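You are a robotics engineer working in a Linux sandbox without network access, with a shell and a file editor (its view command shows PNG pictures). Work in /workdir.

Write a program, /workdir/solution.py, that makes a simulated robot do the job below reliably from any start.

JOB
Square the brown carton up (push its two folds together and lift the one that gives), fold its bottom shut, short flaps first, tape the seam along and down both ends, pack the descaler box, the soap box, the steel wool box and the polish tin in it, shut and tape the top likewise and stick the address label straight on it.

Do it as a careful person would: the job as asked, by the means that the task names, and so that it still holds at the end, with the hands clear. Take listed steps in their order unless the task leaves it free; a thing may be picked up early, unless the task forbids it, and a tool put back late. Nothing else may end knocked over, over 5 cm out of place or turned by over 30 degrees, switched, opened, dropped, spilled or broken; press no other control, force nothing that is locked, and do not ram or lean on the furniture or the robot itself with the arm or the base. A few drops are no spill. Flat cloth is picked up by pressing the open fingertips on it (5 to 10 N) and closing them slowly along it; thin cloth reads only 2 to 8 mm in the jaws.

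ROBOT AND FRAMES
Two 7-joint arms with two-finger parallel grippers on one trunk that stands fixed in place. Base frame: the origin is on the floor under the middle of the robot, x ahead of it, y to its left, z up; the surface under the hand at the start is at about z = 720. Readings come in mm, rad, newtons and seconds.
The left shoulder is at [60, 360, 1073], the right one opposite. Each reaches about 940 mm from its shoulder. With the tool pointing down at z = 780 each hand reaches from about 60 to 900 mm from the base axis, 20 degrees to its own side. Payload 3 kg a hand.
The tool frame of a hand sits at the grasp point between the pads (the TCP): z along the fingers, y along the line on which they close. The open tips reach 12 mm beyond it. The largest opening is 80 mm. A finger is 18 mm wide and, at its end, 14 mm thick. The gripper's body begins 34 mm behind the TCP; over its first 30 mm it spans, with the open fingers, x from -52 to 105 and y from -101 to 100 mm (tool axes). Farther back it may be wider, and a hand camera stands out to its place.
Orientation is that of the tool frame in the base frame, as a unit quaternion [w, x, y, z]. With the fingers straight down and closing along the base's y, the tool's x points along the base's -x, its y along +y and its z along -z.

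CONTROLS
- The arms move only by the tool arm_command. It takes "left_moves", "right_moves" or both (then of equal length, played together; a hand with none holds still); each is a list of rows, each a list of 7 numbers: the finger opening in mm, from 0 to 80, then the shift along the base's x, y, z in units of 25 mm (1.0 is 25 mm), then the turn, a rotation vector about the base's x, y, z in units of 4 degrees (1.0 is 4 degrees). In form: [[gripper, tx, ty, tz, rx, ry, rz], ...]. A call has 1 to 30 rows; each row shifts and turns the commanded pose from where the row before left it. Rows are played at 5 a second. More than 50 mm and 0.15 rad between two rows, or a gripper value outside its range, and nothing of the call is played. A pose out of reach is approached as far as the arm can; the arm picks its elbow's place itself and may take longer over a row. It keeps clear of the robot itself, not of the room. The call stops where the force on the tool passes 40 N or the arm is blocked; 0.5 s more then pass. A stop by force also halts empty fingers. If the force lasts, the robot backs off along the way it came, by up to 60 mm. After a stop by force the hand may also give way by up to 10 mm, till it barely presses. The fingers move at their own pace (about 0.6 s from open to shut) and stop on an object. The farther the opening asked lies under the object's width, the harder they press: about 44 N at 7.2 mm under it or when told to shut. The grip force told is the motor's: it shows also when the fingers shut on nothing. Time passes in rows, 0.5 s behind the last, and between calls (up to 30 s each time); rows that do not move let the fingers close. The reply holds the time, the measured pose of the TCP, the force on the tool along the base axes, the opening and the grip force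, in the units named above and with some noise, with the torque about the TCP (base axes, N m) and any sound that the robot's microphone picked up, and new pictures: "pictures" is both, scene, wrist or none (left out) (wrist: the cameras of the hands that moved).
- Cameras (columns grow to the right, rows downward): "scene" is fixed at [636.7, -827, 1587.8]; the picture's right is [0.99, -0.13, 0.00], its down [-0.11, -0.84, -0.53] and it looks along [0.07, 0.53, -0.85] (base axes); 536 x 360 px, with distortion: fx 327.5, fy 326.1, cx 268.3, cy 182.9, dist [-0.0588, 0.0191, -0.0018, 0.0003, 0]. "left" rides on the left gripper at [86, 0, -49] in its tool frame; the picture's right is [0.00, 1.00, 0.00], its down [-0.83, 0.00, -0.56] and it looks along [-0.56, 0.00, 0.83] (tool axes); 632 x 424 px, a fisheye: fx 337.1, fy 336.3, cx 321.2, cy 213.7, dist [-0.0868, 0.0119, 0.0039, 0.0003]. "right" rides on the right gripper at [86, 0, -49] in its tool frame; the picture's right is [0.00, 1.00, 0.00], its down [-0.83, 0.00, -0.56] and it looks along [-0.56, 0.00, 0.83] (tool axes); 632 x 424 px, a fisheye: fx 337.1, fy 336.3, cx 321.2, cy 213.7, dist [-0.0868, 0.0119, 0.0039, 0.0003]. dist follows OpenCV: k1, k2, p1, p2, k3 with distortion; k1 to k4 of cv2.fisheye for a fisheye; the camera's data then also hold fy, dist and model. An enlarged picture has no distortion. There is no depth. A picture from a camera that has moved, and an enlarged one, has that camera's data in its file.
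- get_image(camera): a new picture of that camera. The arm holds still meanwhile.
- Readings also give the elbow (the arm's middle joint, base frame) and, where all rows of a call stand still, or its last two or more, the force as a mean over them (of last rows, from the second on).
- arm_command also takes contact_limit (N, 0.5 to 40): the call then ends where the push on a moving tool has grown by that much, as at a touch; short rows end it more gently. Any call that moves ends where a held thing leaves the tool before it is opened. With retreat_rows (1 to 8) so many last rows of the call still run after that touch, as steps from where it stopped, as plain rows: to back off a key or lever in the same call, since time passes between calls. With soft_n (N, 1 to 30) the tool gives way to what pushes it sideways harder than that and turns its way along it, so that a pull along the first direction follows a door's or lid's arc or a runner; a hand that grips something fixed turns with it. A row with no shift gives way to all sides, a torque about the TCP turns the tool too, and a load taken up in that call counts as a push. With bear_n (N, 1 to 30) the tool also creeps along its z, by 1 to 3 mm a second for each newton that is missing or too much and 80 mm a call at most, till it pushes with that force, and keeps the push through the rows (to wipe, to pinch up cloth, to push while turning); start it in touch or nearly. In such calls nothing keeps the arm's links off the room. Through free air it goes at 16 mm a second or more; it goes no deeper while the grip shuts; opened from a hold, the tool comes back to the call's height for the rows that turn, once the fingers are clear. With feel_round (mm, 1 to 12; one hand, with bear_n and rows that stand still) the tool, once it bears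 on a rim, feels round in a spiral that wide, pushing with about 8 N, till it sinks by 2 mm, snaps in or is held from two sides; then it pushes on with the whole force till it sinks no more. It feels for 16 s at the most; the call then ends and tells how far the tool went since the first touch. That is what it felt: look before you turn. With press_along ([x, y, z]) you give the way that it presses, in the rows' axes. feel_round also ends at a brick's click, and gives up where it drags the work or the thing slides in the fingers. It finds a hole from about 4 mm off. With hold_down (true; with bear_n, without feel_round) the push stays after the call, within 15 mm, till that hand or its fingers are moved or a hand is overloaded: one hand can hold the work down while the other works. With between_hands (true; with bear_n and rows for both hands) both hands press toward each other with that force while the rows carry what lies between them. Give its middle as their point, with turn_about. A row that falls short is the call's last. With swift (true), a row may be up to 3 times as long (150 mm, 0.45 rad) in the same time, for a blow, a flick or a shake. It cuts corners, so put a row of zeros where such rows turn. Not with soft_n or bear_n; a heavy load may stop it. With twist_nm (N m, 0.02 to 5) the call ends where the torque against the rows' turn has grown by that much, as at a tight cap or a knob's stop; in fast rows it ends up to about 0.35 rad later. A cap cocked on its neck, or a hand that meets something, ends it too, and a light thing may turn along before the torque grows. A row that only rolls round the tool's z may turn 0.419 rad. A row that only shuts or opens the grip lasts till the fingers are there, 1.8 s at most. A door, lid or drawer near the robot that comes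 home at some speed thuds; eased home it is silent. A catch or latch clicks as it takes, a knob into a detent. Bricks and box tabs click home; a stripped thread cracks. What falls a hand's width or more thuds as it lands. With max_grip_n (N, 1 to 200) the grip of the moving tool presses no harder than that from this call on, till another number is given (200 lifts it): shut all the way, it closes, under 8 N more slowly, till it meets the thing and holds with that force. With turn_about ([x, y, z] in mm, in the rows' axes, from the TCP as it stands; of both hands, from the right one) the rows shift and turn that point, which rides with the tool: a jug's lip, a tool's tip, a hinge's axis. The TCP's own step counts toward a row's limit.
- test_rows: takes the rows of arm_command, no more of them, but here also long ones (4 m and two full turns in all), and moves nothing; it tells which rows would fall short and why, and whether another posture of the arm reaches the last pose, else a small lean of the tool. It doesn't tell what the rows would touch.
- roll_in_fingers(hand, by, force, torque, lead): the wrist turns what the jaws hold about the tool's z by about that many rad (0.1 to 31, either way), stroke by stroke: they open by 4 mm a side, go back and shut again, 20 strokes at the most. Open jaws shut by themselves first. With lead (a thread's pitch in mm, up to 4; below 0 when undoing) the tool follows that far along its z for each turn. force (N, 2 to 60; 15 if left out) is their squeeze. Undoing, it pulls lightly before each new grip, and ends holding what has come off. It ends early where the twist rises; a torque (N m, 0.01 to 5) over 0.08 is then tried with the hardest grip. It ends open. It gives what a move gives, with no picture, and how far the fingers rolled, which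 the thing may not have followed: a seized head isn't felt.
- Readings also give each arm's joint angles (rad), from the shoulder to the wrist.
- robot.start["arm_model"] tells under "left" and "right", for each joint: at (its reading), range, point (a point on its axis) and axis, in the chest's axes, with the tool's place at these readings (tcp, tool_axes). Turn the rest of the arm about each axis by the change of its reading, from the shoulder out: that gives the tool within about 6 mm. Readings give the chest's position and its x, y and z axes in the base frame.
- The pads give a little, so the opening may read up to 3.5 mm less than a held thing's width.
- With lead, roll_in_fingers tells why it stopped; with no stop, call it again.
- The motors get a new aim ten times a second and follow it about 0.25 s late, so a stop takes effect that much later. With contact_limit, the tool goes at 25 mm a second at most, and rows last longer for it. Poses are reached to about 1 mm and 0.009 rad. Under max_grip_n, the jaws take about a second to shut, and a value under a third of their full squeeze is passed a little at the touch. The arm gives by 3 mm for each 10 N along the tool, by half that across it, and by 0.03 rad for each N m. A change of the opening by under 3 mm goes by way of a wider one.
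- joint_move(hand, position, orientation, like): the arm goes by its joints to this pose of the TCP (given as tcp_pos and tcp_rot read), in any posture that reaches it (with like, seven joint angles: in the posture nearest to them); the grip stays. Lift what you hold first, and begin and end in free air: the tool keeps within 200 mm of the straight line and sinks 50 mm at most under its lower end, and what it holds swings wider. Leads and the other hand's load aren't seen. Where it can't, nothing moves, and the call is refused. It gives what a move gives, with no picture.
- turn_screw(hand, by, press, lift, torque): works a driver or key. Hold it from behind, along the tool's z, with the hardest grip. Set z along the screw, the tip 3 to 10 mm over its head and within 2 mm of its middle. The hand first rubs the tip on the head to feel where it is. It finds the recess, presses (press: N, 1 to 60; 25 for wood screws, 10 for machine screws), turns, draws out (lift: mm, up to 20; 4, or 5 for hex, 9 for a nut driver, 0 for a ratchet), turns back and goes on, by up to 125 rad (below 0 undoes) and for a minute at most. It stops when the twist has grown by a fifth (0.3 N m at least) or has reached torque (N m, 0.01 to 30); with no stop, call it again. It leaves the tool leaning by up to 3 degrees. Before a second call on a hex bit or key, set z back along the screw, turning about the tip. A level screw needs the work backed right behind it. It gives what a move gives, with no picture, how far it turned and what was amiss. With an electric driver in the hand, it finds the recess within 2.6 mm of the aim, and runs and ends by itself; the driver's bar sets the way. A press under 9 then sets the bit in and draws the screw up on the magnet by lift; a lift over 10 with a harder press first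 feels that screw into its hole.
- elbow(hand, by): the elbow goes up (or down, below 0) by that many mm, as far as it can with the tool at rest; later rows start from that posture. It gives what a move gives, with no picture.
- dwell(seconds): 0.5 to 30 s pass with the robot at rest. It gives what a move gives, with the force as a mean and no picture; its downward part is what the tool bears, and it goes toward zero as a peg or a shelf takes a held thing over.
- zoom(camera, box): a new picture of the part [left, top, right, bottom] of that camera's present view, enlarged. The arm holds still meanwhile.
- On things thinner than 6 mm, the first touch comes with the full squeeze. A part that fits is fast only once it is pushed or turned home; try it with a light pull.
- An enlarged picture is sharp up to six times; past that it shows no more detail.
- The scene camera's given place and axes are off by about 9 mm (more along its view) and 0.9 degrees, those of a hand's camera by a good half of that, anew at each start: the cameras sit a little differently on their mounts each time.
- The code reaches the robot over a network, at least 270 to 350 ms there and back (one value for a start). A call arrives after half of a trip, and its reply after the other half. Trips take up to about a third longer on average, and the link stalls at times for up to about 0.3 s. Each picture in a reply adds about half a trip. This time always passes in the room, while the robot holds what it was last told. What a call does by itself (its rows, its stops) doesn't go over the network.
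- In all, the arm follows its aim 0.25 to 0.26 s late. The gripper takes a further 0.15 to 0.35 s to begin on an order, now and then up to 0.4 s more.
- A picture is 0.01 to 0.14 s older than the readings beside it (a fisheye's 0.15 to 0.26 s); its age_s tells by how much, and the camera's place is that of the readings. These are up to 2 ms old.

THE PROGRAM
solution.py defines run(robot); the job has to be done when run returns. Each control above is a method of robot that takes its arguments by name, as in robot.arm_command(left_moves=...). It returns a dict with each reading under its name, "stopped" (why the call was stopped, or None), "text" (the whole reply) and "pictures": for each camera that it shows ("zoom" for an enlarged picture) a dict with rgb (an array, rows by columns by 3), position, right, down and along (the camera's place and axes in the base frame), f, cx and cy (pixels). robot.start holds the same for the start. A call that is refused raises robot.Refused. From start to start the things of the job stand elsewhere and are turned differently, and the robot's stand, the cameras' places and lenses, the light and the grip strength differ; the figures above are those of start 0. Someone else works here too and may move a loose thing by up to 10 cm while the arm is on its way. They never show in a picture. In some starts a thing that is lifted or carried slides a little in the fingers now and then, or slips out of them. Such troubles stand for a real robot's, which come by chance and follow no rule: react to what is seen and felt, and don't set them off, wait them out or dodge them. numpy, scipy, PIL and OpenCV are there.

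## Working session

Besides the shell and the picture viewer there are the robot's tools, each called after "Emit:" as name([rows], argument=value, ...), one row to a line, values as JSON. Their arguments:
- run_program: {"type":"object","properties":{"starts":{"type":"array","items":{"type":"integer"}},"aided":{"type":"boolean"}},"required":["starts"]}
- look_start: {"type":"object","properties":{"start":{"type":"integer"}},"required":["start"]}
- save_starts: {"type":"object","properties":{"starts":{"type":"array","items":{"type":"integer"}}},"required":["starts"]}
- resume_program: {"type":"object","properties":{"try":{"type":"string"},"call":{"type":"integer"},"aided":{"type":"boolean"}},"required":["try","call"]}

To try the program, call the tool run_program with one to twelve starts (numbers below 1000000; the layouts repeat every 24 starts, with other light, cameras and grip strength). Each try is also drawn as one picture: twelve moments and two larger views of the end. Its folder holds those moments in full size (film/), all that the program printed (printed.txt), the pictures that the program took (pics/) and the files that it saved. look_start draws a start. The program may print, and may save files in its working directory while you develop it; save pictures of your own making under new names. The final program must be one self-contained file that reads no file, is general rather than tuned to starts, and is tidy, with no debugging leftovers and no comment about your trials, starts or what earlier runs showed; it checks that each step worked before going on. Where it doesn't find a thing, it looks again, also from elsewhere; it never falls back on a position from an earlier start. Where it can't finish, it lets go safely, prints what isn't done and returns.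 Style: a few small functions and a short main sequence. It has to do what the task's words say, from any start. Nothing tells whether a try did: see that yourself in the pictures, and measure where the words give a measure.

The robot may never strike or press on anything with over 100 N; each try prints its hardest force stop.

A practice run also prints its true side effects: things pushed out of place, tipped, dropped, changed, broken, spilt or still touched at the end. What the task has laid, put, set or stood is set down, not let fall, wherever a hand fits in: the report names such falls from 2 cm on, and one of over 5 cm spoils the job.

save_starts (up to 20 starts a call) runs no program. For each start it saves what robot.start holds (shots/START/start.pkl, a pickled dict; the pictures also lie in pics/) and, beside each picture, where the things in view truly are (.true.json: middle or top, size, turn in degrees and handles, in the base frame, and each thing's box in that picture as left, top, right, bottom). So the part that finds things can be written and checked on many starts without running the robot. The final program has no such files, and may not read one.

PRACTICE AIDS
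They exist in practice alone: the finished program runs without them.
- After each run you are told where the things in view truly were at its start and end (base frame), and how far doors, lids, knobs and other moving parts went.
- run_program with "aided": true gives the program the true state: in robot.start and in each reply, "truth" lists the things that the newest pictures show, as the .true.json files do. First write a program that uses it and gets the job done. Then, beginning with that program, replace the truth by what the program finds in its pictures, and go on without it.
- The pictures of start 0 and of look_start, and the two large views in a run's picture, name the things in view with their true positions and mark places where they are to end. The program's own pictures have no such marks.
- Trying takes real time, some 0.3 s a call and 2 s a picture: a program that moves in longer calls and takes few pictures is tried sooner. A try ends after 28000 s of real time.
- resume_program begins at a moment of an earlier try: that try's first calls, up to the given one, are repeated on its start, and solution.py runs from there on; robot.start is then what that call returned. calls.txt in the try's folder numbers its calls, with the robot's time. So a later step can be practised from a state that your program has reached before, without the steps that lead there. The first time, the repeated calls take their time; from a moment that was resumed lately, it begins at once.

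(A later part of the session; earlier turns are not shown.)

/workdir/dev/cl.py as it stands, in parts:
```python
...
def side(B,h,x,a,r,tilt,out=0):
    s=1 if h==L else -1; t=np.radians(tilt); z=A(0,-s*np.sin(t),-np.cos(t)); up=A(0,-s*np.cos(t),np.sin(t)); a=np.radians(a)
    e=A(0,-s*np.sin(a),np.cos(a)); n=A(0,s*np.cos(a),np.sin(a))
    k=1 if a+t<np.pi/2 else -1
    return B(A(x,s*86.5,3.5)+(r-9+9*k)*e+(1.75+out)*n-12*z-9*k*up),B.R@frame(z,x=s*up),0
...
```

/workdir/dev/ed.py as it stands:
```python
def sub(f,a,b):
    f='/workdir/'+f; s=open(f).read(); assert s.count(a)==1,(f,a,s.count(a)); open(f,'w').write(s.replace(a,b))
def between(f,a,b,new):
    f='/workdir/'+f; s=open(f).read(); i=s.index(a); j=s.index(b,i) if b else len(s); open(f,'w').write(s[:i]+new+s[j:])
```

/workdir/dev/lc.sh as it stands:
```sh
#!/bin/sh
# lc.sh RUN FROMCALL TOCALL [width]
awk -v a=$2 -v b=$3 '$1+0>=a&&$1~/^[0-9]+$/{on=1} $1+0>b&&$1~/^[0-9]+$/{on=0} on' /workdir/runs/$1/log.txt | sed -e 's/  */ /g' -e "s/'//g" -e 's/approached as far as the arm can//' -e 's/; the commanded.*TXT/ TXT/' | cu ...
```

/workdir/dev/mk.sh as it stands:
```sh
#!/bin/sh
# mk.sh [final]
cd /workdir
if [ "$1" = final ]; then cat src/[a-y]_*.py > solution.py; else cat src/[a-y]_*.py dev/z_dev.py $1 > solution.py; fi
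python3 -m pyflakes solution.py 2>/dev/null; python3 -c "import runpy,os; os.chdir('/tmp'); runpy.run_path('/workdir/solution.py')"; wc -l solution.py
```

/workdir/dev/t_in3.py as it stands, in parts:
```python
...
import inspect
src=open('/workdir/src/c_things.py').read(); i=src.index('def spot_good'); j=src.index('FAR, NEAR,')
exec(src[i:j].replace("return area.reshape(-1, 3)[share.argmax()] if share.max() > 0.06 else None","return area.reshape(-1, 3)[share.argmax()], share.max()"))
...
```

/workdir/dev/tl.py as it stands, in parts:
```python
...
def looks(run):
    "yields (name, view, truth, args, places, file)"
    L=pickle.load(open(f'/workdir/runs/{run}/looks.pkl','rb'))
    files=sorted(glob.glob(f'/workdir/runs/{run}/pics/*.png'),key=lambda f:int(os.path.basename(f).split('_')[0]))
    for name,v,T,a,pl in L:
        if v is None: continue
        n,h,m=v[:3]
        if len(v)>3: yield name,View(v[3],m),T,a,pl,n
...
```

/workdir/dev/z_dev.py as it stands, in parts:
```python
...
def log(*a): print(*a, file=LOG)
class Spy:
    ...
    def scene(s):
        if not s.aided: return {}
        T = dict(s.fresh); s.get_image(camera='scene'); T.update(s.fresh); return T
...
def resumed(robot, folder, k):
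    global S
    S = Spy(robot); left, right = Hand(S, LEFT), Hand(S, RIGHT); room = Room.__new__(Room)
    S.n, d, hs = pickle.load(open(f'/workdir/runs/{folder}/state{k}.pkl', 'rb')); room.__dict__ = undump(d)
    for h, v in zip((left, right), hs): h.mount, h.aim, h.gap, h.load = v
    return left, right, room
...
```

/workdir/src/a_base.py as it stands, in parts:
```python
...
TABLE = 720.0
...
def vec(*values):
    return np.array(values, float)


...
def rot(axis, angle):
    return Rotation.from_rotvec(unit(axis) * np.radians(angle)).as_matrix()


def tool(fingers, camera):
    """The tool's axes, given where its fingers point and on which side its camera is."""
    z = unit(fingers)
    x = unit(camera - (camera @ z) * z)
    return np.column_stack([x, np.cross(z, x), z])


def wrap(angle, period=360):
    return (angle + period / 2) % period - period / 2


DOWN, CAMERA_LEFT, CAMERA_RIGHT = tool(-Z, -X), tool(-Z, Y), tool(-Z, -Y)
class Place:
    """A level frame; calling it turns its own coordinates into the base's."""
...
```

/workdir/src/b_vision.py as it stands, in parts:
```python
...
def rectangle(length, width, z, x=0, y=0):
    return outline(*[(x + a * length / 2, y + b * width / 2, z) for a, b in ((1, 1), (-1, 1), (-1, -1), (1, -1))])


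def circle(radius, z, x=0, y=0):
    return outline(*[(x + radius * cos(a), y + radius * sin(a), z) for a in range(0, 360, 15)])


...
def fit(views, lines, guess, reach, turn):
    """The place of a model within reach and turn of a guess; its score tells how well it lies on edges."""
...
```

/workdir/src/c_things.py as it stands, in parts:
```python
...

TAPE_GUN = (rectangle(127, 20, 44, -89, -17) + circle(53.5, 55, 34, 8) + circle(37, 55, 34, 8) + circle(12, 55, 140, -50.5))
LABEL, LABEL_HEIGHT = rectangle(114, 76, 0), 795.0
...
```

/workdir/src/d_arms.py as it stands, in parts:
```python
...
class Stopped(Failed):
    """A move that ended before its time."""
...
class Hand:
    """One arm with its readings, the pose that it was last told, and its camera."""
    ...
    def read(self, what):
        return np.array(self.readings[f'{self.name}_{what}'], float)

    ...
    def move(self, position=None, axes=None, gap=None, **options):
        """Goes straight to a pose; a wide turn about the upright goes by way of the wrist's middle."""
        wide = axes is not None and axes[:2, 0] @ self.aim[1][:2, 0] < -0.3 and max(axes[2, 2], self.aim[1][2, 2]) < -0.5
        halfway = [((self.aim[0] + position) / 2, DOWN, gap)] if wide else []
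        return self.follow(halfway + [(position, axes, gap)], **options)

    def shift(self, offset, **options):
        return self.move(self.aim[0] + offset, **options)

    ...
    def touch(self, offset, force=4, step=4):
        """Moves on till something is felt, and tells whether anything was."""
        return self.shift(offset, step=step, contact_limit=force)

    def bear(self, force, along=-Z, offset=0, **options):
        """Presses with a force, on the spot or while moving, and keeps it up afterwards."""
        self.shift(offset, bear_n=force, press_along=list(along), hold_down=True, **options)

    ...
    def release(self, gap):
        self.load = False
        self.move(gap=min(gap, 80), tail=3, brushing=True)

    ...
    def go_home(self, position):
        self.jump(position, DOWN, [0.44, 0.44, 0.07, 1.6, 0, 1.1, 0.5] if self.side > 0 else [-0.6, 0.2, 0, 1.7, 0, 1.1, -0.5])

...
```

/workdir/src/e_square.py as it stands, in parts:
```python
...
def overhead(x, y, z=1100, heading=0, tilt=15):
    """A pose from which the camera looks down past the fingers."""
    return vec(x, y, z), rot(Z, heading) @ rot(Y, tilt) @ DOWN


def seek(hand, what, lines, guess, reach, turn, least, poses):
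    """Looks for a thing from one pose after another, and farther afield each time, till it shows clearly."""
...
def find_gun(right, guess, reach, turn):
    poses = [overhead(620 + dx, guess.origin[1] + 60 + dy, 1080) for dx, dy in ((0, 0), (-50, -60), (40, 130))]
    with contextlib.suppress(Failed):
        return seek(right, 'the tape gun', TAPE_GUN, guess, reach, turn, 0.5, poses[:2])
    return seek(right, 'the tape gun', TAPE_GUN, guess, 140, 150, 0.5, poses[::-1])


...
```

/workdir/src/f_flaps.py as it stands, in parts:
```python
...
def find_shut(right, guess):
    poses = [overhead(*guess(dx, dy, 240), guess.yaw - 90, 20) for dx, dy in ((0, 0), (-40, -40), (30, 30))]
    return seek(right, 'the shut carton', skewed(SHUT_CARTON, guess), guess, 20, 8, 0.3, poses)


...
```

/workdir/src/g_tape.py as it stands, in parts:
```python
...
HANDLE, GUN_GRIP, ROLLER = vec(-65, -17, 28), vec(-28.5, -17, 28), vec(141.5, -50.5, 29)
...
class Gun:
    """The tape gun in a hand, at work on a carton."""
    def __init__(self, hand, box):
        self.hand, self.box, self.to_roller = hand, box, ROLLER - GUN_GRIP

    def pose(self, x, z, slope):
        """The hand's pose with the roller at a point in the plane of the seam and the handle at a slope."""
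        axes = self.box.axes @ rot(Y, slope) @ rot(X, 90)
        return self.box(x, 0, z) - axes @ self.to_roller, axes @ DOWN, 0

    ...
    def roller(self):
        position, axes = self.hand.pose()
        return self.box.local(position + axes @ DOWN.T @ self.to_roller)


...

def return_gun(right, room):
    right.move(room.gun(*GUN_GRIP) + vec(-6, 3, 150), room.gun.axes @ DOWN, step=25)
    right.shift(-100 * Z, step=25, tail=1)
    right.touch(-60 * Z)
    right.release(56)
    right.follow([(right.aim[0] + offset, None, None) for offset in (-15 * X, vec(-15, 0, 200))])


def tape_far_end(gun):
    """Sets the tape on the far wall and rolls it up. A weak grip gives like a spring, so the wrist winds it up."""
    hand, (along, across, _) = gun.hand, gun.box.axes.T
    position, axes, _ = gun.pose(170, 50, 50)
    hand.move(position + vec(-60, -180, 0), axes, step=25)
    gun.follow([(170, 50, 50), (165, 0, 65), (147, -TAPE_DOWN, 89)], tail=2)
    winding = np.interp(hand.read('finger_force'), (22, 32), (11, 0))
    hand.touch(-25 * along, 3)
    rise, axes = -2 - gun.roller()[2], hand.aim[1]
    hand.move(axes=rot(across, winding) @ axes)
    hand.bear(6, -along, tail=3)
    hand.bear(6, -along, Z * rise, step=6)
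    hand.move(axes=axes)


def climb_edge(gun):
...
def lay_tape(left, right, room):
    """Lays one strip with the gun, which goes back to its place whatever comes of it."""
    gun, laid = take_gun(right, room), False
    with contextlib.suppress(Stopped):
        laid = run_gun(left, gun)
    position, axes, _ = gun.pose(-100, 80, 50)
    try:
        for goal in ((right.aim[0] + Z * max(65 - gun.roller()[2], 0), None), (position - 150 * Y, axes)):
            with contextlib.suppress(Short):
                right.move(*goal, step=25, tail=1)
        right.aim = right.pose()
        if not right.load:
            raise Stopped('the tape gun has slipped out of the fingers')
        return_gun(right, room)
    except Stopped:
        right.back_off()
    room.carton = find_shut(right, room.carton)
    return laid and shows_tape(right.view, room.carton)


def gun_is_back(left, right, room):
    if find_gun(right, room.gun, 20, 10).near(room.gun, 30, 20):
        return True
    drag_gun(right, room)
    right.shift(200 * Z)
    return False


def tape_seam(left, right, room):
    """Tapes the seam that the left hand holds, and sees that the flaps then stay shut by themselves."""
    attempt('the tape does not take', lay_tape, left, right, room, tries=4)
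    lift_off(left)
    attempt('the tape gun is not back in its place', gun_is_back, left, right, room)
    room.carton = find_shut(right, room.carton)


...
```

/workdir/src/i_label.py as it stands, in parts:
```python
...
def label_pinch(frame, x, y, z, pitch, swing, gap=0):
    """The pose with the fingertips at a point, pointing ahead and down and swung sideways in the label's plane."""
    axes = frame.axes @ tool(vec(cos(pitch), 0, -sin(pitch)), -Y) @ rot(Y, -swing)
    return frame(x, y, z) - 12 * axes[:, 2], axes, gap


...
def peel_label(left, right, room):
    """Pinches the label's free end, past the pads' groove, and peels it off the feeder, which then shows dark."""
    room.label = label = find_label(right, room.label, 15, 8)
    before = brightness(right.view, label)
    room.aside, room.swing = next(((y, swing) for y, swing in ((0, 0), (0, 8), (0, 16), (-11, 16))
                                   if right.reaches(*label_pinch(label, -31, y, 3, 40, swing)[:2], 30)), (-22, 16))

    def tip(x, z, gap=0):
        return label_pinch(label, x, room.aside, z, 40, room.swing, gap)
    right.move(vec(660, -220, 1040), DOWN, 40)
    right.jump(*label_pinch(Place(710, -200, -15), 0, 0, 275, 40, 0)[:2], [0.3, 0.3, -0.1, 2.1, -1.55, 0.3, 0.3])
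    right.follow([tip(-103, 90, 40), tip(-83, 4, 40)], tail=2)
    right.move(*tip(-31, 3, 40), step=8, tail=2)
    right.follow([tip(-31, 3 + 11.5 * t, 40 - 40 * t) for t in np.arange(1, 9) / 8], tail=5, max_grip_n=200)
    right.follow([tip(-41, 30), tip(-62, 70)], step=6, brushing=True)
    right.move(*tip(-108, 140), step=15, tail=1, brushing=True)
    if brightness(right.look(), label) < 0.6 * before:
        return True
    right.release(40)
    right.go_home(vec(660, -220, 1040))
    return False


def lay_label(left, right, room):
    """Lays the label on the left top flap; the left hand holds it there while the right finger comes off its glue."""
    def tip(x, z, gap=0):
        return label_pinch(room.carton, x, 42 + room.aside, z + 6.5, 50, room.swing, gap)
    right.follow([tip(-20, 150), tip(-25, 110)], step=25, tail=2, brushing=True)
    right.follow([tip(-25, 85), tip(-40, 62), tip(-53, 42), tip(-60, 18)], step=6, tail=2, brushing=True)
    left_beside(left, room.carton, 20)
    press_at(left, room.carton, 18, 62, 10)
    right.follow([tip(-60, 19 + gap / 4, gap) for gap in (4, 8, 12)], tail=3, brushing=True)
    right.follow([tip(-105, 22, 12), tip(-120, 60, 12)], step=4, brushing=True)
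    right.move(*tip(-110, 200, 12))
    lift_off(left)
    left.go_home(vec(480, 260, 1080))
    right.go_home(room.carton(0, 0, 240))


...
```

```bash
cd /workdir; python3 - <<'E'
exec(open('dev/ed.py').read())
f='src/g_tape.py'
sub(f,"self.hand, self.box, self.to_roller = hand, box, ROLLER - GUN_GRIP","self.hand, self.box, self.to_roller, self.slid = hand, box, ROLLER - GUN_GRIP, False")
sub(f,'''def return_gun(right, room):
    right.move(room.gun(*GUN_GRIP) + vec(-6, 3, 150), room.gun.axes @ DOWN, step=25)
    right.shift(-100 * Z, step=25, tail=1)
    right.touch(-60 * Z)
    right.release(56)
    right.follow([(right.aim[0] + offset, None, None) for offset in (-15 * X, vec(-15, 0, 200))])
''','''def return_gun(gun, room):
    hand, (position, axes, _) = gun.hand, gun.pose(-100, 80, 50)
    for goal in ((hand.aim[0] + Z * max(65 - gun.roller()[2], 0), None), (position - 150 * Y, axes)):
        with contextlib.suppress(Short):
            hand.move(*goal, step=25, tail=1)
    hand.aim = hand.pose()
    if not hand.load:
        raise Stopped('the tape gun has slipped out of the fingers')
    hand.move(room.gun(*GUN_GRIP) + vec(-6, 3, 150), room.gun.axes @ DOWN, step=25)
    hand.shift(-100 * Z, step=25, tail=1)
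    hand.touch(-60 * Z)
    hand.release(56)
    hand.follow([(hand.aim[0] + offset, None, None) for offset in (-15 * X, vec(-15, 0, 200))])


def lay_gun_down(gun):
    """Stands a gun that has slid in the fingers on its nose beside the carton, and lowers it on to its side."""
    hand, spot = gun.hand, Place(590, gun.box.origin[1] - 440, 45)
    start, upright = hand.aim[0] + 15 * Z, spot.axes @ tool(X, Z)
    hand.follow([(start, None, 0), (start + vec(15, -30, 0), rot(Z, 30) @ upright, 0), (start + vec(15, -150, 0), upright, 0),
                 (spot(-28, 0, start[2] - TABLE), upright, 0)], step=12, tail=2)
    hand.touch(-60 * Z, 3)
    reach, turns = hand.aim[0] - spot.origin, [rot(spot.axes[:, 1], angle) for angle in range(3, 91, 3)]
    hand.follow([(spot.origin + turn @ reach, turn @ upright, 0) for turn in turns], tail=2, brushing=True)
    hand.release(56)
    hand.shift(200 * Z)
    hand.go_home(vec(600, -680, 1050))
''')
sub(f,'''    hand.bear(6, -along, tail=3)
    hand.bear(6, -along, Z * rise''','''    hand.bear(6, -along, tail=3)
    gun.slid = hand.read('contact_force')[2] > -1
    if gun.slid:
        raise Stopped('the tape gun has slid down on to the table')
    hand.bear(6, -along, Z * rise''')
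sub(f,'''    position, axes, _ = gun.pose(-100, 80, 50)
    try:
        for goal in ((right.aim[0] + Z * max(65 - gun.roller()[2], 0), None), (position - 150 * Y, axes)):
            with contextlib.suppress(Short):
                right.move(*goal, step=25, tail=1)
        right.aim = right.pose()
        if not right.load:
            raise Stopped('the tape gun has slipped out of the fingers')
        return_gun(right, room)
    except Stopped:''','''    try:
        if gun.slid:
            lay_gun_down(gun)
            gun_is_back(left, right, room)
        else:
            return_gun(gun, room)
    except Stopped:''')
f='src/i_label.py'
sub(f,"((0, 0), (0, 8), (0, 16), (-11, 16))","((0, 0), (0, 8), (-11, 8))")
sub(f,"(-22, 16))","(-22, 8))")
sub(f,'''    def tip(x, z, gap=0):
        return label_pinch(room.carton, x, 42 + room.aside, z + 6.5, 50, room.swing, gap)''','''    def tip(x, z, gap=0, pitch=52):
        return label_pinch(room.carton, x, 42 + room.aside, z + 6.5, pitch, room.swing, gap)''')
sub(f,'''    right.follow([tip(-105, 22, 12), tip(-120, 60, 12)], step=4, brushing=True)
    right.move(*tip(-110, 200, 12))''','''    right.follow([tip(-105, 22, 12, 60), tip(-120, 60, 12, 66)], step=4, brushing=True)
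    right.move(*tip(-110, 200, 12, 66))''')
E
cat > dev/x_slid.py <<'E'
def run(robot):
    left, right, room = resumed(robot, FOLDER, 2)
    right.aim, right.gap, right.load = right.pose(), 0, True
    _f = Hand.follow
    def follow(self, *a, **k):
        r = _f(self, *a, **k)
        if WATCH: t = S.scene().get('blue tape gun'); log('   gun', t and (t['centre'], t['yaw'], t['tilt']))
        return r
    Hand.follow = follow
    try:
        global WATCH
        WATCH = True
        gun = Gun(right, room.carton); lay_gun_down(gun); gun_is_back(left, right, room); WATCH = False
        room.carton = find_shut(right, room.carton)
        tape_seam(left, right, room)
    except Failed as e: log(e)
    except Exception: log(traceback.format_exc())
FOLDER='086_start211'
E
sh dev/mk.sh dev/x_slid.py; sed -n '/^def left_beside/,/^def take_over/p' src/f_flaps.py
```

```text
1646 solution.py
def left_beside(left, box, x):
    position, axes, _ = on_long(box, left, x, 0, 60)
    left.move(gap=0)
    left.jump(position + vec(0, 100, 120), axes, [0.48, 0.75, 0.32, 1.46, 1.08, 0.57, 1.4])


def right_beside(right, box, x):
    position, axes, _ = on_long(box, right, x, 0, 60)
    right.move(box(x, -170, 200), box.axes @ DOWN, 0)
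    right.follow([(position + 70 * Z, axes, 0), (position, axes, 0)])


def fold_long(box, places):
    """Folds long flaps down; places tells for each hand where along the seam it does so."""
    play({hand: [on_long(box, hand, x, 0, off) for off in (60, 25)] for hand, x in places.items()})
    play({hand: [on_long(box, hand, x, a) for a in range(-10, 91, 5)] for hand, x in places.items()}, tail=2, brushing=True)


def press_at(left, box, x, y, force=16):
    """Moves the left hand's fingers to a spot on the shut flaps and presses there."""
    left.shift(22 * Z, tail=1, brushing=True)
    left.move(box(x, y, 42), step=25, brushing=True)
    left.touch(-25 * Z)
    left.bear(force, tail=6)


def lift_off(left):
    left.follow([(left.aim[0] + offset, None, 0) for offset in (vec(0, 0, 30), vec(0, 200, 150))], brushing=True)


def take_over(left, right, box, y):
```

Emit:
resume_program(try="086_start211", call=144, aided=true)

```text
start 211: the program ran to its end; ended at 404 s after 25 calls; force stops 0; side effects: parcel back bottom is still touched; parcel front bottom is still touched; parcel gun is still touched; picture: runs/087_start211/film.png
truly, at the start (base frame, mm): brown carton middle [678.0, -288.0, 722.0], turned -97.0 degrees; descaler box middle [745.0, 51.0, 751.0], turned -16.0 degrees; brown carton inside top [634.0, -283.0, 808.0], turned -97.0 degrees; soap box middle [639.0, 81.0, 742.0], turned -16.0 degrees; steel wool box middle [720.0, -37.0, 747.0], turned -16.0 degrees; polish tin middle [614.0, -8.0, 741.0], turned -106.0 degrees; address label middle [902.0, 50.0, 795.0], turned -97.0 degrees; grey board middle [679.0, 23.0, 723.0], turned -106.0 degrees; brown carton front bottom flap middle [585.0, -277.0, 722.0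], turned to 0.0 degrees (shut 90.0, open 0.0); brown carton back bottom flap middle [565.0, -446.0, 732.0], turned to 0.0 degrees (shut 90.0, open 0.0); brown carton left bottom flap middle [593.0, -243.0, 729.0], turned to 0.0 degrees (shut 90.0, open 0.0); orange t-shirt middle [678.0, 315.0, 751.0]; brown carton back wall middle [658.0, -457.0, 732.0], turned to 178.0 degrees (shut 90.0, open 0.0); brown carton left wall middle [682.0, -254.0, 729.0], turned to 2.0 degrees (shut 90.0, open 0.0); wash basket middle [800.0, 305.0, 762.0], turned -90.0 degrees
truly, at the end (base frame, mm): brown carton middle [638.0, -400.0, 856.0], turned 2.0 degrees; descaler box middle [745.0, 51.0, 751.0], turned -16.0 degrees; brown carton inside top [636.0, -313.0, 901.0], turned 2.0 degrees; soap box middle [639.0, 81.0, 742.0], turned -16.0 degrees; steel wool box middle [720.0, -37.0, 747.0], turned -16.0 degrees; polish tin middle [614.0, -8.0, 741.0], turned -106.0 degrees; address label middle [902.0, 50.0, 795.0], turned -97.0 degrees; brown carton left bottom flap middle [560.0, -317.0, 901.0], turned to 93.4 degrees (shut 90.0, open 0.0); brown carton front bottom flap middle [637.0, -357.0, 907.0], turned to 90.4 degrees (shut 90.0, open 0.0); brown carton back bottom flap middle [640.0, -270.0, 909.0], turned to 88.1 degrees (shut 90.0, open 0.0); blue tape gun middle [666.0, -616.0, 749.0], turned -109.0 degrees; brown carton right bottom flap middle [717.0, -310.0, 902.0], turned to 92.2 degrees (shut 90.0, open 0.0); brown carton left wall middle [517.0, -317.0, 856.0], turned to 88.0 degrees (shut 90.0, open 0.0); brown carton back wall middle [639.0, -226.0, 856.0], turned to 92.0 degrees (shut 90.0, open 0.0); brown carton left top flap middle [517.0, -317.0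, 766.0], turned to 0.0 degrees (shut 90.0, open 0.0); brown carton back top flap middle [639.0, -228.0, 763.0], turned to 2.2 degrees (shut 90.0, open 0.0)
truly, parts that move: brown carton front bottom flap turns from 90 (shut) to 0 (open) degrees: 0 at the start, 0 to 90.4 on the way, 90.4 at the end; brown carton back bottom flap turns from 90 (shut) to 0 (open) degrees: 0 at the start, -3.1 to 88.1 on the way, 88.1 at the end; brown carton left bottom flap turns from 90 (shut) to 0 (open) degrees: 0 at the start, 0 to 155.3 on the way, 93.4 at the end; brown carton back wall turns from 90 (shut) to 0 (open) degrees: 178 at the start, 47 to 178 on the way, 92 at the end; brown carton left wall turns from 90 (shut) to 0 (open) degrees: 2 at the start, 2 to 133 on the way, 88 at the end; brown carton back top flap turns from 90 (shut) to 0 (open) degrees: 0 at the start, 0 to 3.3 on the way, 2.2 at the end; brown carton left top flap turns from 90 (shut) to 0 (open) degrees: 0 at the start, 0 to 0 on the way, 0 at the end; brown carton front top flap turns from 90 (shut) to 0 (open) degrees: 0 at the start, -1.9 to 1.5 on the way, -1.9 at the end
```

```bash
cd /workdir; sh dev/lc.sh 087_start211 1 999 250
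```

```text
129 362s lay_gun_down:1029 r[706,-599,1042] F[1,0,-4] M[0.0,0.0,0.0] g21.7 
130 367s lay_gun_down:1029 r[568,-775,1042] F[0,0,-5] M[0.1,0.1,0.0] g21.7 
 gun ([578.0, -787.0, 888.0], 168.0, 90)
132 369s lay_gun_down:1031 r[567,-775,1027] F[-1,0,-2] M[0.1,0.0,0.0] g21.7 touch 
 gun ([578.0, -787.0, 873.0], 160.0, 90)
134 376s lay_gun_down:1033 r[805,-536,751] F[-1,0,-1] M[0.0,0.3,-0.1] g21.7 
135 378s lay_gun_down:1033 r[806,-537,750] F[0,1,0] M[-0.1,0.4,-0.2] g21.7 
 gun ([709.0, -657.0, 749.0], -135.0, 0)
137 381s lay_gun_down:1034 r[807,-537,750] F[0,0,-1] M[0.0,0.0,0.0] g55.8 
 gun ([710.0, -657.0, 749.0], -135.0, 0)
139 383s lay_gun_down:1035 r[806,-536,950] F[-1,0,0] M[-0.0,0.0,-0.0] g55.8 
 gun ([710.0, -657.0, 749.0], -135.0, 0)
141 388s lay_gun_down:1036 J r[600,-680,1050] F[0,0,-1] M[0.0,-0.0,-0.0] g55.8 q[-0.5,0.3,0.0,1.8,-0.0,1.1,-0.5] 
142 389s gun_is_back/find_gun:562 r[620,-626,1079] F[0,0,-1] M[0.0,0.0,-0.0] g79.9 
 gun ([710.0, -657.0, 749.0], -135.0, 0)
 gun (657.0,-700.4/5.3 s0.53)
 no truth find_gun blue tape gun
145 392s drag_gun/find_gun:562 r[621,-628,1080] F[0,0,-1] M[0.0,0.0,0.0] g79.9 
 gun None
 gun (657.0,-700.8/5.0 s0.52)
 no truth find_gun blue tape gun
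148 397s gun_is_back/drag_gun:993 r[592,-723,799] F[0,0,-1] M[-0.0,0.0,0.0] g56.0 
 gun ([710.0, -657.0, 749.0], -135.0, 0)
150 401s gun_is_back/drag_gun:994 r[593,-725,750] F[0,1,1] M[0.0,-0.0,0.0] g56.0 
 gun ([710.0, -657.0, 749.0], -135.0, 0)
152 404s gun_is_back/drag_gun:994 r[593,-724,749] F[0,0,0] M[0.2,0.0,0.1] g14.2 
 gun ([666.0, -616.0, 749.0], -109.0, 0)
the tape gun was not caught
```

```bash
cd /workdir; sed -n '/^def fit/,/^def calib/p' src/b_vision.py | head -70; cat dev/tl.py; grep -h "^   gun (" runs/08[26]_*/log.txt | sed 's/.* s\(0\...\).*/\1/' | sort | uniq -c | tr '\n' ' '
```

```text
def fit(views, lines, guess, reach, turn):
    """The place of a model within reach and turn of a guess; its score tells how well it lies on edges."""
    turn_step = np.degrees(6 / np.linalg.norm(np.array(lines, float)[..., :2], axis=-1).max())
    poses = grid(vec(*guess.origin[:2], guess.yaw, guess.origin[2]), reach, turn, 5, turn_step)
    scores, found = match(views, lines, poses, 3, 90), []
    for _ in range(5):
        pose = poses[scores.argmax()]
        scores[(np.abs(poses - pose) < vec(8, 8, 1.5 * turn_step, 1)).all(1)] = 0
        for step, spread in ((2, 1), (1, 0), (0.4, 0)):
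            nearby = grid(pose, 2 * step, 2 * step * turn_step / 5, step, step * turn_step / 5)
            fine = match(views, lines, nearby, spread)
            pose = nearby[fine.argmax()]
        found.append(Place(*pose, score=fine.max()))
    return max(found, key=lambda place: place.score)


def hsv(colours):
    """Hues (degrees), saturations and values."""
    shown = np.nan_to_num(colours).astype(np.float32).reshape(-1, 1, 3) / 255
    return np.moveaxis(cv2.cvtColor(shown, cv2.COLOR_RGB2HSV).reshape(colours.shape), -1, 0)


def tinted(colours, hue, saturation, value=0.12):
    """Which colours have a hue in a range, and at least some saturation and value."""
    h, s, v = hsv(colours)
    return ((h - hue[0]) % 360 <= hue[1] - hue[0]) & (s >= saturation) & (v > value)


def patch(place, xs, ys, z, step=2):
    """Points over a level rectangle of a frame."""
    x, y = np.meshgrid(np.arange(xs[0], xs[1] + 1, step), np.arange(ys[0], ys[1] + 1, step))
    return np.dstack([x, y, np.full(x.shape, z)]) @ place.axes.T + place.origin

import sys,glob,pickle,json,os,time
exec(''.join(open(f).read() for f in sorted(glob.glob('/workdir/src/[a-i]_*.py'))))
np.set_printoptions(precision=1,suppress=True,linewidth=200)
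def looks(run):
    "yields (name, view, truth, args, places, file)"
    L=pickle.load(open(f'/workdir/runs/{run}/looks.pkl','rb'))
    files=sorted(glob.glob(f'/workdir/runs/{run}/pics/*.png'),key=lambda f:int(os.path.basename(f).split('_')[0]))
    for name,v,T,a,pl in L:
        if v is None: continue
        n,h,m=v[:3]
        if len(v)>3: yield name,View(v[3],m),T,a,pl,n
def save(f,im): cv2.imwrite(f,np.ascontiguousarray(im[:,:,::-1]))
def draw(v,lines,place,col=(255,0,255),im=None):
    im=v.rgb.copy() if im is None else im
    for a,b in lines:
        for t in np.linspace(0,1,max(2,int(np.linalg.norm(vec(*a)-vec(*b))/8))):
            u=v.project(place(*(vec(*a)*(1-t)+vec(*b)*t))); 
            if 0<=u[0]<im.shape[1]-1 and 0<=u[1]<im.shape[0]-1: im[int(round(u[1])),int(round(u[0]))]=col
    return im
      2 0.62       5 0.66       8 0.67       8 0.68      20 0.69      22 0.70      32 0.71      14 0.72      10 0.73 
```

```bash
cd /workdir; python3 - <<'E'
exec(open('dev/ed.py').read())
sub('src/e_square.py','''    poses = [overhead(620 + dx, guess.origin[1] + 60 + dy, 1080) for dx, dy in ((0, 0), (-50, -60), (40, 130))]
    with contextlib.suppress(Failed):
        return seek(right, 'the tape gun', TAPE_GUN, guess, reach, turn, 0.5, poses[:2])
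    return seek(right, 'the tape gun', TAPE_GUN, guess, 140, 150, 0.5, poses[::-1])
''','''    """The round roll fits at any angle, so the gun that was found is also tried turned about it."""
    poses = [overhead(620 + dx, guess.origin[1] + 60 + dy, 1080) for dx, dy in ((0, 0), (-50, -60), (40, 130))]
    try:
        gun = seek(right, 'the tape gun', TAPE_GUN, guess, reach, turn, 0.5, poses[:2])
    except Failed:
        gun = seek(right, 'the tape gun', TAPE_GUN, guess, 140, 150, 0.5, poses[::-1])
    turned = [Place(*(gun(*ROLL) - rot(Z, yaw) @ ROLL)[:2], yaw) for yaw in wrap(gun.yaw + np.arange(40, 321, 40))]
    return max([gun] + [fit([right.view], TAPE_GUN, place, 15, 20) for place in turned], key=lambda place: place.score)
''')
E
sed -n 18,26p src/c_things.py
python3 - <<'E'
import os; os.chdir('/workdir')
exec(open('dev/ed.py').read())
sub('src/c_things.py',"TAPE_GUN = (rectangle(127, 20, 44, -89, -17) + circle(53.5, 55, 34, 8) + circle(37, 55, 34, 8) + circle(12, 55, 140, -50.5))","ROLL = vec(34, 8, 0)\nTAPE_GUN = rectangle(127, 20, 44, -89, -17) + circle(53.5, 55, *ROLL[:2]) + circle(37, 55, *ROLL[:2]) + circle(12, 55, 140, -50.5)")
exec(open('dev/tl.py').read())
class H:
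    def look(s,*a): return s.view
for run in ('087_start211','086_start209','086_start196'):
  for name,v,T,a,pl,n in looks(run):
    if name=='find_gun':
        h=H(); h.view=v; t=time.time(); g=find_gun(h,Place(pl[0][0],pl[0][1],pl[0][3]),*((110,30) if n<20 else (20,10))); print(run,g.origin,g.yaw,g.score,time.time()-t)
E
```

```text
                     (long(0, 235), long(137, 235))], 0)


TAPE_GUN = (rectangle(127, 20, 44, -89, -17) + circle(53.5, 55, 34, 8) + circle(37, 55, 34, 8) + circle(12, 55, 140, -50.5))
LABEL, LABEL_HEIGHT = rectangle(114, 76, 0), 795.0
BOARD, BOARD_TOP = rectangle(220, 170, 6), 726.0
BASKET, BASKET_TOP = rectangle(498, 288, 85), 805.0

# The goods' sizes, ranges of hue and least saturations.
087_start211 [ 708.5 -659.2  720. ] -135.2378123858979 0.7285542913329129 1.574662685394287
087_start211 [ 708.6 -659.2  720. ] -135.323333751276 0.7277103382496594 1.364084243774414
086_start209 [ 745. -782.  720.] 0.47411984672968427 0.6152909910140872 1.0341413021087646
086_start209 [ 745.  -782.4  720. ] -0.5521365378071771 0.7171088904247559 0.5986549854278564
086_start209 [ 739.6 -775.4  720. ] 0.3030771159735407 0.7215571128802466 0.6222848892211914
086_start209 [ 740.  -775.4  720. ] 0.47411984672968427 0.7138521721223433 0.6286351680755615
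086_start209 [ 707.6 -759.4  720. ] -5.0847689028449805 0.7259786701122741 1.3722193241119385
086_start209 [ 739.6 -780.6  720. ] 2.6121539811814785 0.704508181454613 0.623340368270874
086_start196 [ 728. -793.  720.] 22.709674845028342 0.6922750921154606 1.061678171157837
086_start196 [ 728.6 -793.6  720. ] 22.880717575784487 0.6831296726133418 0.6703577041625977
086_start196 [ 724.6 -790.   720. ] 23.393845768052916 0.6811788259052376 0.6257140636444092
086_start196 [ 724.4 -790.   720. ] 23.393845768052916 0.6832140907977234 0.6331894397735596
086_start196 [ 723.  -789.6  720. ] 23.1372816719187 0.6842597887578887 0.6304798126220703
```

```bash
cd /workdir; sh dev/mk.sh dev/x_slid.py
```

```text
1651 solution.py
```

Emit:
resume_program(try="086_start211", call=144, aided=true)

```text
start 211: the program ran to its end; ended at 536 s after 84 calls; force stops 0; side effects: none; picture: runs/088_start211/film.png
truly, at the start (base frame, mm): brown carton middle [678.0, -288.0, 722.0], turned -97.0 degrees; descaler box middle [745.0, 51.0, 751.0], turned -16.0 degrees; brown carton inside top [634.0, -283.0, 808.0], turned -97.0 degrees; soap box middle [639.0, 81.0, 742.0], turned -16.0 degrees; steel wool box middle [720.0, -37.0, 747.0], turned -16.0 degrees; polish tin middle [614.0, -8.0, 741.0], turned -106.0 degrees; address label middle [902.0, 50.0, 795.0], turned -97.0 degrees; grey board middle [679.0, 23.0, 723.0], turned -106.0 degrees; brown carton front bottom flap middle [585.0, -277.0, 722.0], turned to 0.0 degrees (shut 90.0, open 0.0); brown carton back bottom flap middle [565.0, -446.0, 732.0], turned to 0.0 degrees (shut 90.0, open 0.0); brown carton left bottom flap middle [593.0, -243.0, 729.0], turned to 0.0 degrees (shut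 90.0, open 0.0); orange t-shirt middle [678.0, 315.0, 751.0]; brown carton back wall middle [658.0, -457.0, 732.0], turned to 178.0 degrees (shut 90.0, open 0.0); brown carton left wall middle [682.0, -254.0, 729.0], turned to 2.0 degrees (shut 90.0, open 0.0); wash basket middle [800.0, 305.0, 762.0], turned -90.0 degrees
truly, at the end (base frame, mm): brown carton middle [640.0, -400.0, 856.0], turned 2.0 degrees; descaler box middle [745.0, 51.0, 751.0], turned -16.0 degrees; brown carton inside top [637.0, -314.0, 901.0], turned 2.0 degrees; soap box middle [639.0, 81.0, 742.0], turned -16.0 degrees; steel wool box middle [720.0, -37.0, 747.0], turned -16.0 degrees; polish tin middle [614.0, -8.0, 741.0], turned -106.0 degrees; address label middle [902.0, 50.0, 795.0], turned -97.0 degrees; brown carton front bottom flap middle [639.0, -357.0, 907.0], turned to 90.3 degrees (shut 90.0, open 0.0); brown carton back bottom flap middle [642.0, -270.0, 907.0], turned to 90.3 degrees (shut 90.0, open 0.0); brown carton left bottom flap middle [562.0, -317.0, 901.0], turned to 93.3 degrees (shut 90.0, open 0.0); brown carton right bottom flap middle [719.0, -309.0, 902.0], turned to 92.1 degrees (shut 90.0, open 0.0); brown carton back wall middle [640.0, -227.0, 856.0], turned to 92.0 degrees (shut 90.0, open 0.0); brown carton left wall middle [518.0, -317.0, 856.0], turned to 88.0 degrees (shut 90.0, open 0.0); brown carton right wall middle [762.0, -309.0, 856.0], turned to 88.0 degrees (shut 90.0, open 0.0); grey board middle [679.0, 23.0, 723.0], turned -106.0 degrees; brown carton front top flap middle [640.0, -399.0, 763.0], turned to 1.0 degrees (shut 90.0, open 0.0)
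truly, parts that move: brown carton front bottom flap turns from 90 (shut) to 0 (open) degrees: 0 at the start, 0 to 90.4 on the way, 90.3 at the end; brown carton back bottom flap turns from 90 (shut) to 0 (open) degrees: 0 at the start, 0 to 90.3 on the way, 90.3 at the end; brown carton left bottom flap turns from 90 (shut) to 0 (open) degrees: 0 at the start, 0 to 93.5 on the way, 93.3 at the end; brown carton back wall turns from 90 (shut) to 0 (open) degrees: 178 at the start, 92 to 178 on the way, 92 at the end; brown carton left wall turns from 90 (shut) to 0 (open) degrees: 2 at the start, 2 to 88 on the way, 88 at the end; brown carton right bottom flap turns from 90 (shut) to 0 (open) degrees: 92.2 at the start, 92.1 to 92.2 on the way, 92.1 at the end; brown carton right wall turns from 90 (shut) to 0 (open) degrees: 87.9 at the start, 87.9 to 88 on the way, 88 at the end; brown carton left top flap turns from 90 (shut) to 0 (open) degrees: 0 at the start, 0 to 0 on the way, 0 at the end
```

```bash
cd /workdir; sh dev/lc.sh 088_start211 141 999 170 | sed -e 's/ M\[[^]]*\]//g' -e 's/ q\[[^]]*\]//g'
```

```text
141 388s lay_gun_down:1041 J r[601,-680,1050] F[0,-1,0] g55.8 
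142 389s gun_is_back/find_gun:564 r[620,-626,1079] F[0,0,0] g79.9 
 gun None
 gun (708.6,-659.6/-135.3 s0.72)
 ERR(-1.4,-2.6/-0.3)
145 393s drag_gun/find_gun:564 r[620,-628,1081] F[0,0,-1] g79.9 
 gun ([710.0, -657.0, 749.0], -135.0, 0)
 gun (708.8,-659.4/-135.2 s0.72)
 ERR(-1.2,-2.4/-0.2)
148 401s gun_is_back/drag_gun:998 r[742,-602,798] F[0,0,-1] g56.0 
 gun ([710.0, -657.0, 749.0], -135.0, 0)
150 405s gun_is_back/drag_gun:999 r[741,-602,748] F[0,1,1] g56.0 
 gun ([710.0, -657.0, 749.0], -135.0, 0)
152 408s gun_is_back/drag_gun:999 r[742,-602,749] F[0,0,2] g22.0 
 gun ([710.0, -657.0, 749.0], -135.0, 0)
154 414s gun_is_back/drag_gun:1001 r[669,-700,749] F[1,-1,1] g22.0 
 gun ([733.0, -687.0, 749.0], -4.0, 0)
156 417s gun_is_back/drag_gun:1002 r[670,-700,748] F[0,0,1] g32.0 
 gun ([733.0, -687.0, 749.0], -4.0, 0)
158 419s gun_is_back:1137 r[670,-700,948] F[1,-1,0] g32.0 
 gun ([733.0, -687.0, 749.0], -4.0, 0)
160 423s find_shut:802 r[639,-313,1144] F[-1,1,1] g80.0 
 shut (638.4,-313.4/1.8 s0.52) ([638.0, -400.0, 856.0], 2.0, 90) {leftB: 93, frontB: 90, backB: 88, rightB: 92}
 ERR(0.4,0.0/-0.2)
163 427s drag_gun/find_gun:564 r[619,-628,1078] F[0,0,0] g80.0 
 gun (734.4,-685.8/-3.7 s0.73)
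 ERR(1.4,1.2/0.3)
165 431s take_gun/drag_gun:998 r[669,-699,798] F[-1,-1,0] g56.0 
166 434s take_gun/drag_gun:999 r[669,-699,750] F[0,-1,-1] g56.0 
167 436s take_gun/drag_gun:999 r[669,-699,750] F[2,-1,0] g21.8 
168 438s take_gun/drag_gun:1001 r[651,-690,750] F[-2,1,1] g21.8 
169 440s take_gun/drag_gun:1002 r[651,-690,749] F[0,-1,0] g31.7 
170 442s lay_tape/take_gun:1008 r[694,-693,750] F[0,1,0] g31.7 
171 445s lay_tape/take_gun:1009 r[693,-693,748] F[0,0,0] g21.7 
172 446s lay_tape/take_gun:1010 r[694,-693,764] F[0,1,-4] g21.7 
173 450s lay_tape/take_gun:1011 r[640,-614,941] F[0,0,-3] g21.7 
174 454s run_gun/tape_far_end:1048 r[666,-489,1106] F[0,0,-4] g21.7 
175 457s run_gun/tape_far_end:1049 r[817,-306,1027] F[0,1,-4] g21.7 
176 459s run_gun/tape_far_end:1051 r[802,-306,1027] F[2,0,-5] g21.7 touch TXT [heard: rip]
177 460s run_gun/tape_far_end:1053 r[802,-306,1027] F[2,0,-4] g21.7 
178 462s run_gun/tape_far_end:1054 B r[801,-306,1027] F[3,0,-4] g21.7 
179 464s run_gun/tape_far_end:1058 B r[800,-306,1072] F[5,0,-4] g21.7 TXT [heard: rip]
180 466s run_gun/tape_far_end:1059 r[799,-306,1072] F[6,0,-4] g21.9 
181 468s run_gun/climb_edge:1065 r[755,-308,1095] F[0,0,1] g22.1 TXT [heard: rip]
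182 470s run_gun/climb_edge:1068 B r[755,-308,1092] F[0,0,2] g22.1 
183 472s run_gun/press_at:899 l[607,-314,934] F[1,0,0] g0.0 
184 473s run_gun/press_at:900 l[606,-238,945] F[1,0,-1] g0.0 
185 476s run_gun/press_at:901 l[607,-238,924] F[-1,0,1] g0.0 touch 
186 478s run_gun/press_at:902 B l[607,-239,923] F[-1,-1,16] g0.0 
187 484s lay_tape/run_gun:1101 B r[544,-314,1092] F[0,0,4] g22.1 TXT [heard: rip, rip, rip, rip, rip, rip]
 gun in hand [-27.7 -17.7 -0.1] roller [-107.9 1.8 16.8] ff 35.4
189 487s tape_near_end/tape_near_end:1078 r[422,-320,1054] F[-1,0,1] g22.1 
190 489s tape_near_end/tape_near_end:1079 B r[422,-320,1052] F[-1,1,4] g22.1 
191 493s tape_near_end/tape_near_end:1081 r[338,-323,949] F[-1,0,-4] g22.1 
192 495s tape_near_end/tape_near_end:1082 B r[340,-322,948] F[-5,1,-4] g22.1 TXT [heard: rip]
193 497s tape_near_end/tape_near_end:1083 B r[340,-322,911] F[-4,0,-2] g22.1 TXT [heard: rip]
194 501s tape_near_end/tape_near_end:1087 r[426,-319,1012] F[-6,1,-3] g22.1 TXT [heard: snap]
195 502s tape_near_end/tape_near_end:1088 r[386,-322,1115] F[0,0,-5] g22.1 
196 504s lay_tape/return_gun:1019 r[386,-321,1118] F[0,0,-3] g22.1 
197 506s lay_tape/return_gun:1019 r[455,-469,1134] F[0,0,-5] g22.1 
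198 510s lay_tape/return_gun:1023 r[703,-698,899] F[0,0,-4] g22.1 
199 512s lay_tape/return_gun:1024 r[702,-699,799] F[1,0,-4] g22.1 
200 516s lay_tape/return_gun:1025 r[702,-699,749] F[0,1,-4] g22.1 touch 
201 518s lay_tape/return_gun:1026 r[702,-699,749] F[1,0,0] g55.5 
202 520s lay_tape/return_gun:1027 r[687,-697,948] F[0,0,-1] g55.5 
203 523s lay_tape/find_shut:802 r[638,-313,1142] F[0,0,0] g79.9 
 shut (639.4,-313.4/2.0 s0.63) ([641.0, -401.0, 856.0], 2.0, 90) {backB: 90, backwall: 92, leftB: 93, frontB: 90, rightB: 92}
 ERR(-1.6,1.0/0.0)
 shows tape True
 state True ([641.0, -401.0, 856.0], 2.0, 90) {backB: 90, backwall: 92, leftB: 93, frontB: 90, rightB: 92} []
207 527s tape_seam/lift_off:906 l[607,-40,1063] F[0,0,0] g0.0 
208 531s gun_is_back/find_gun:564 r[621,-628,1079] F[0,-1,0] g79.9 
 gun (734.0,-682.4/-3.7 s0.72)
 ERR(2.0,0.6/0.3)
210 535s tape_seam/find_shut:802 r[639,-314,1143] F[0,0,0] g79.9 
 shut (640.0,-313.8/1.8 s0.67) ([640.0, -400.0, 856.0], 2.0, 90) {frontB: 90, backB: 90, leftB: 93, rightB: 92, backwall: 92}
 ERR(0.0,-0.4/-0.2)
```

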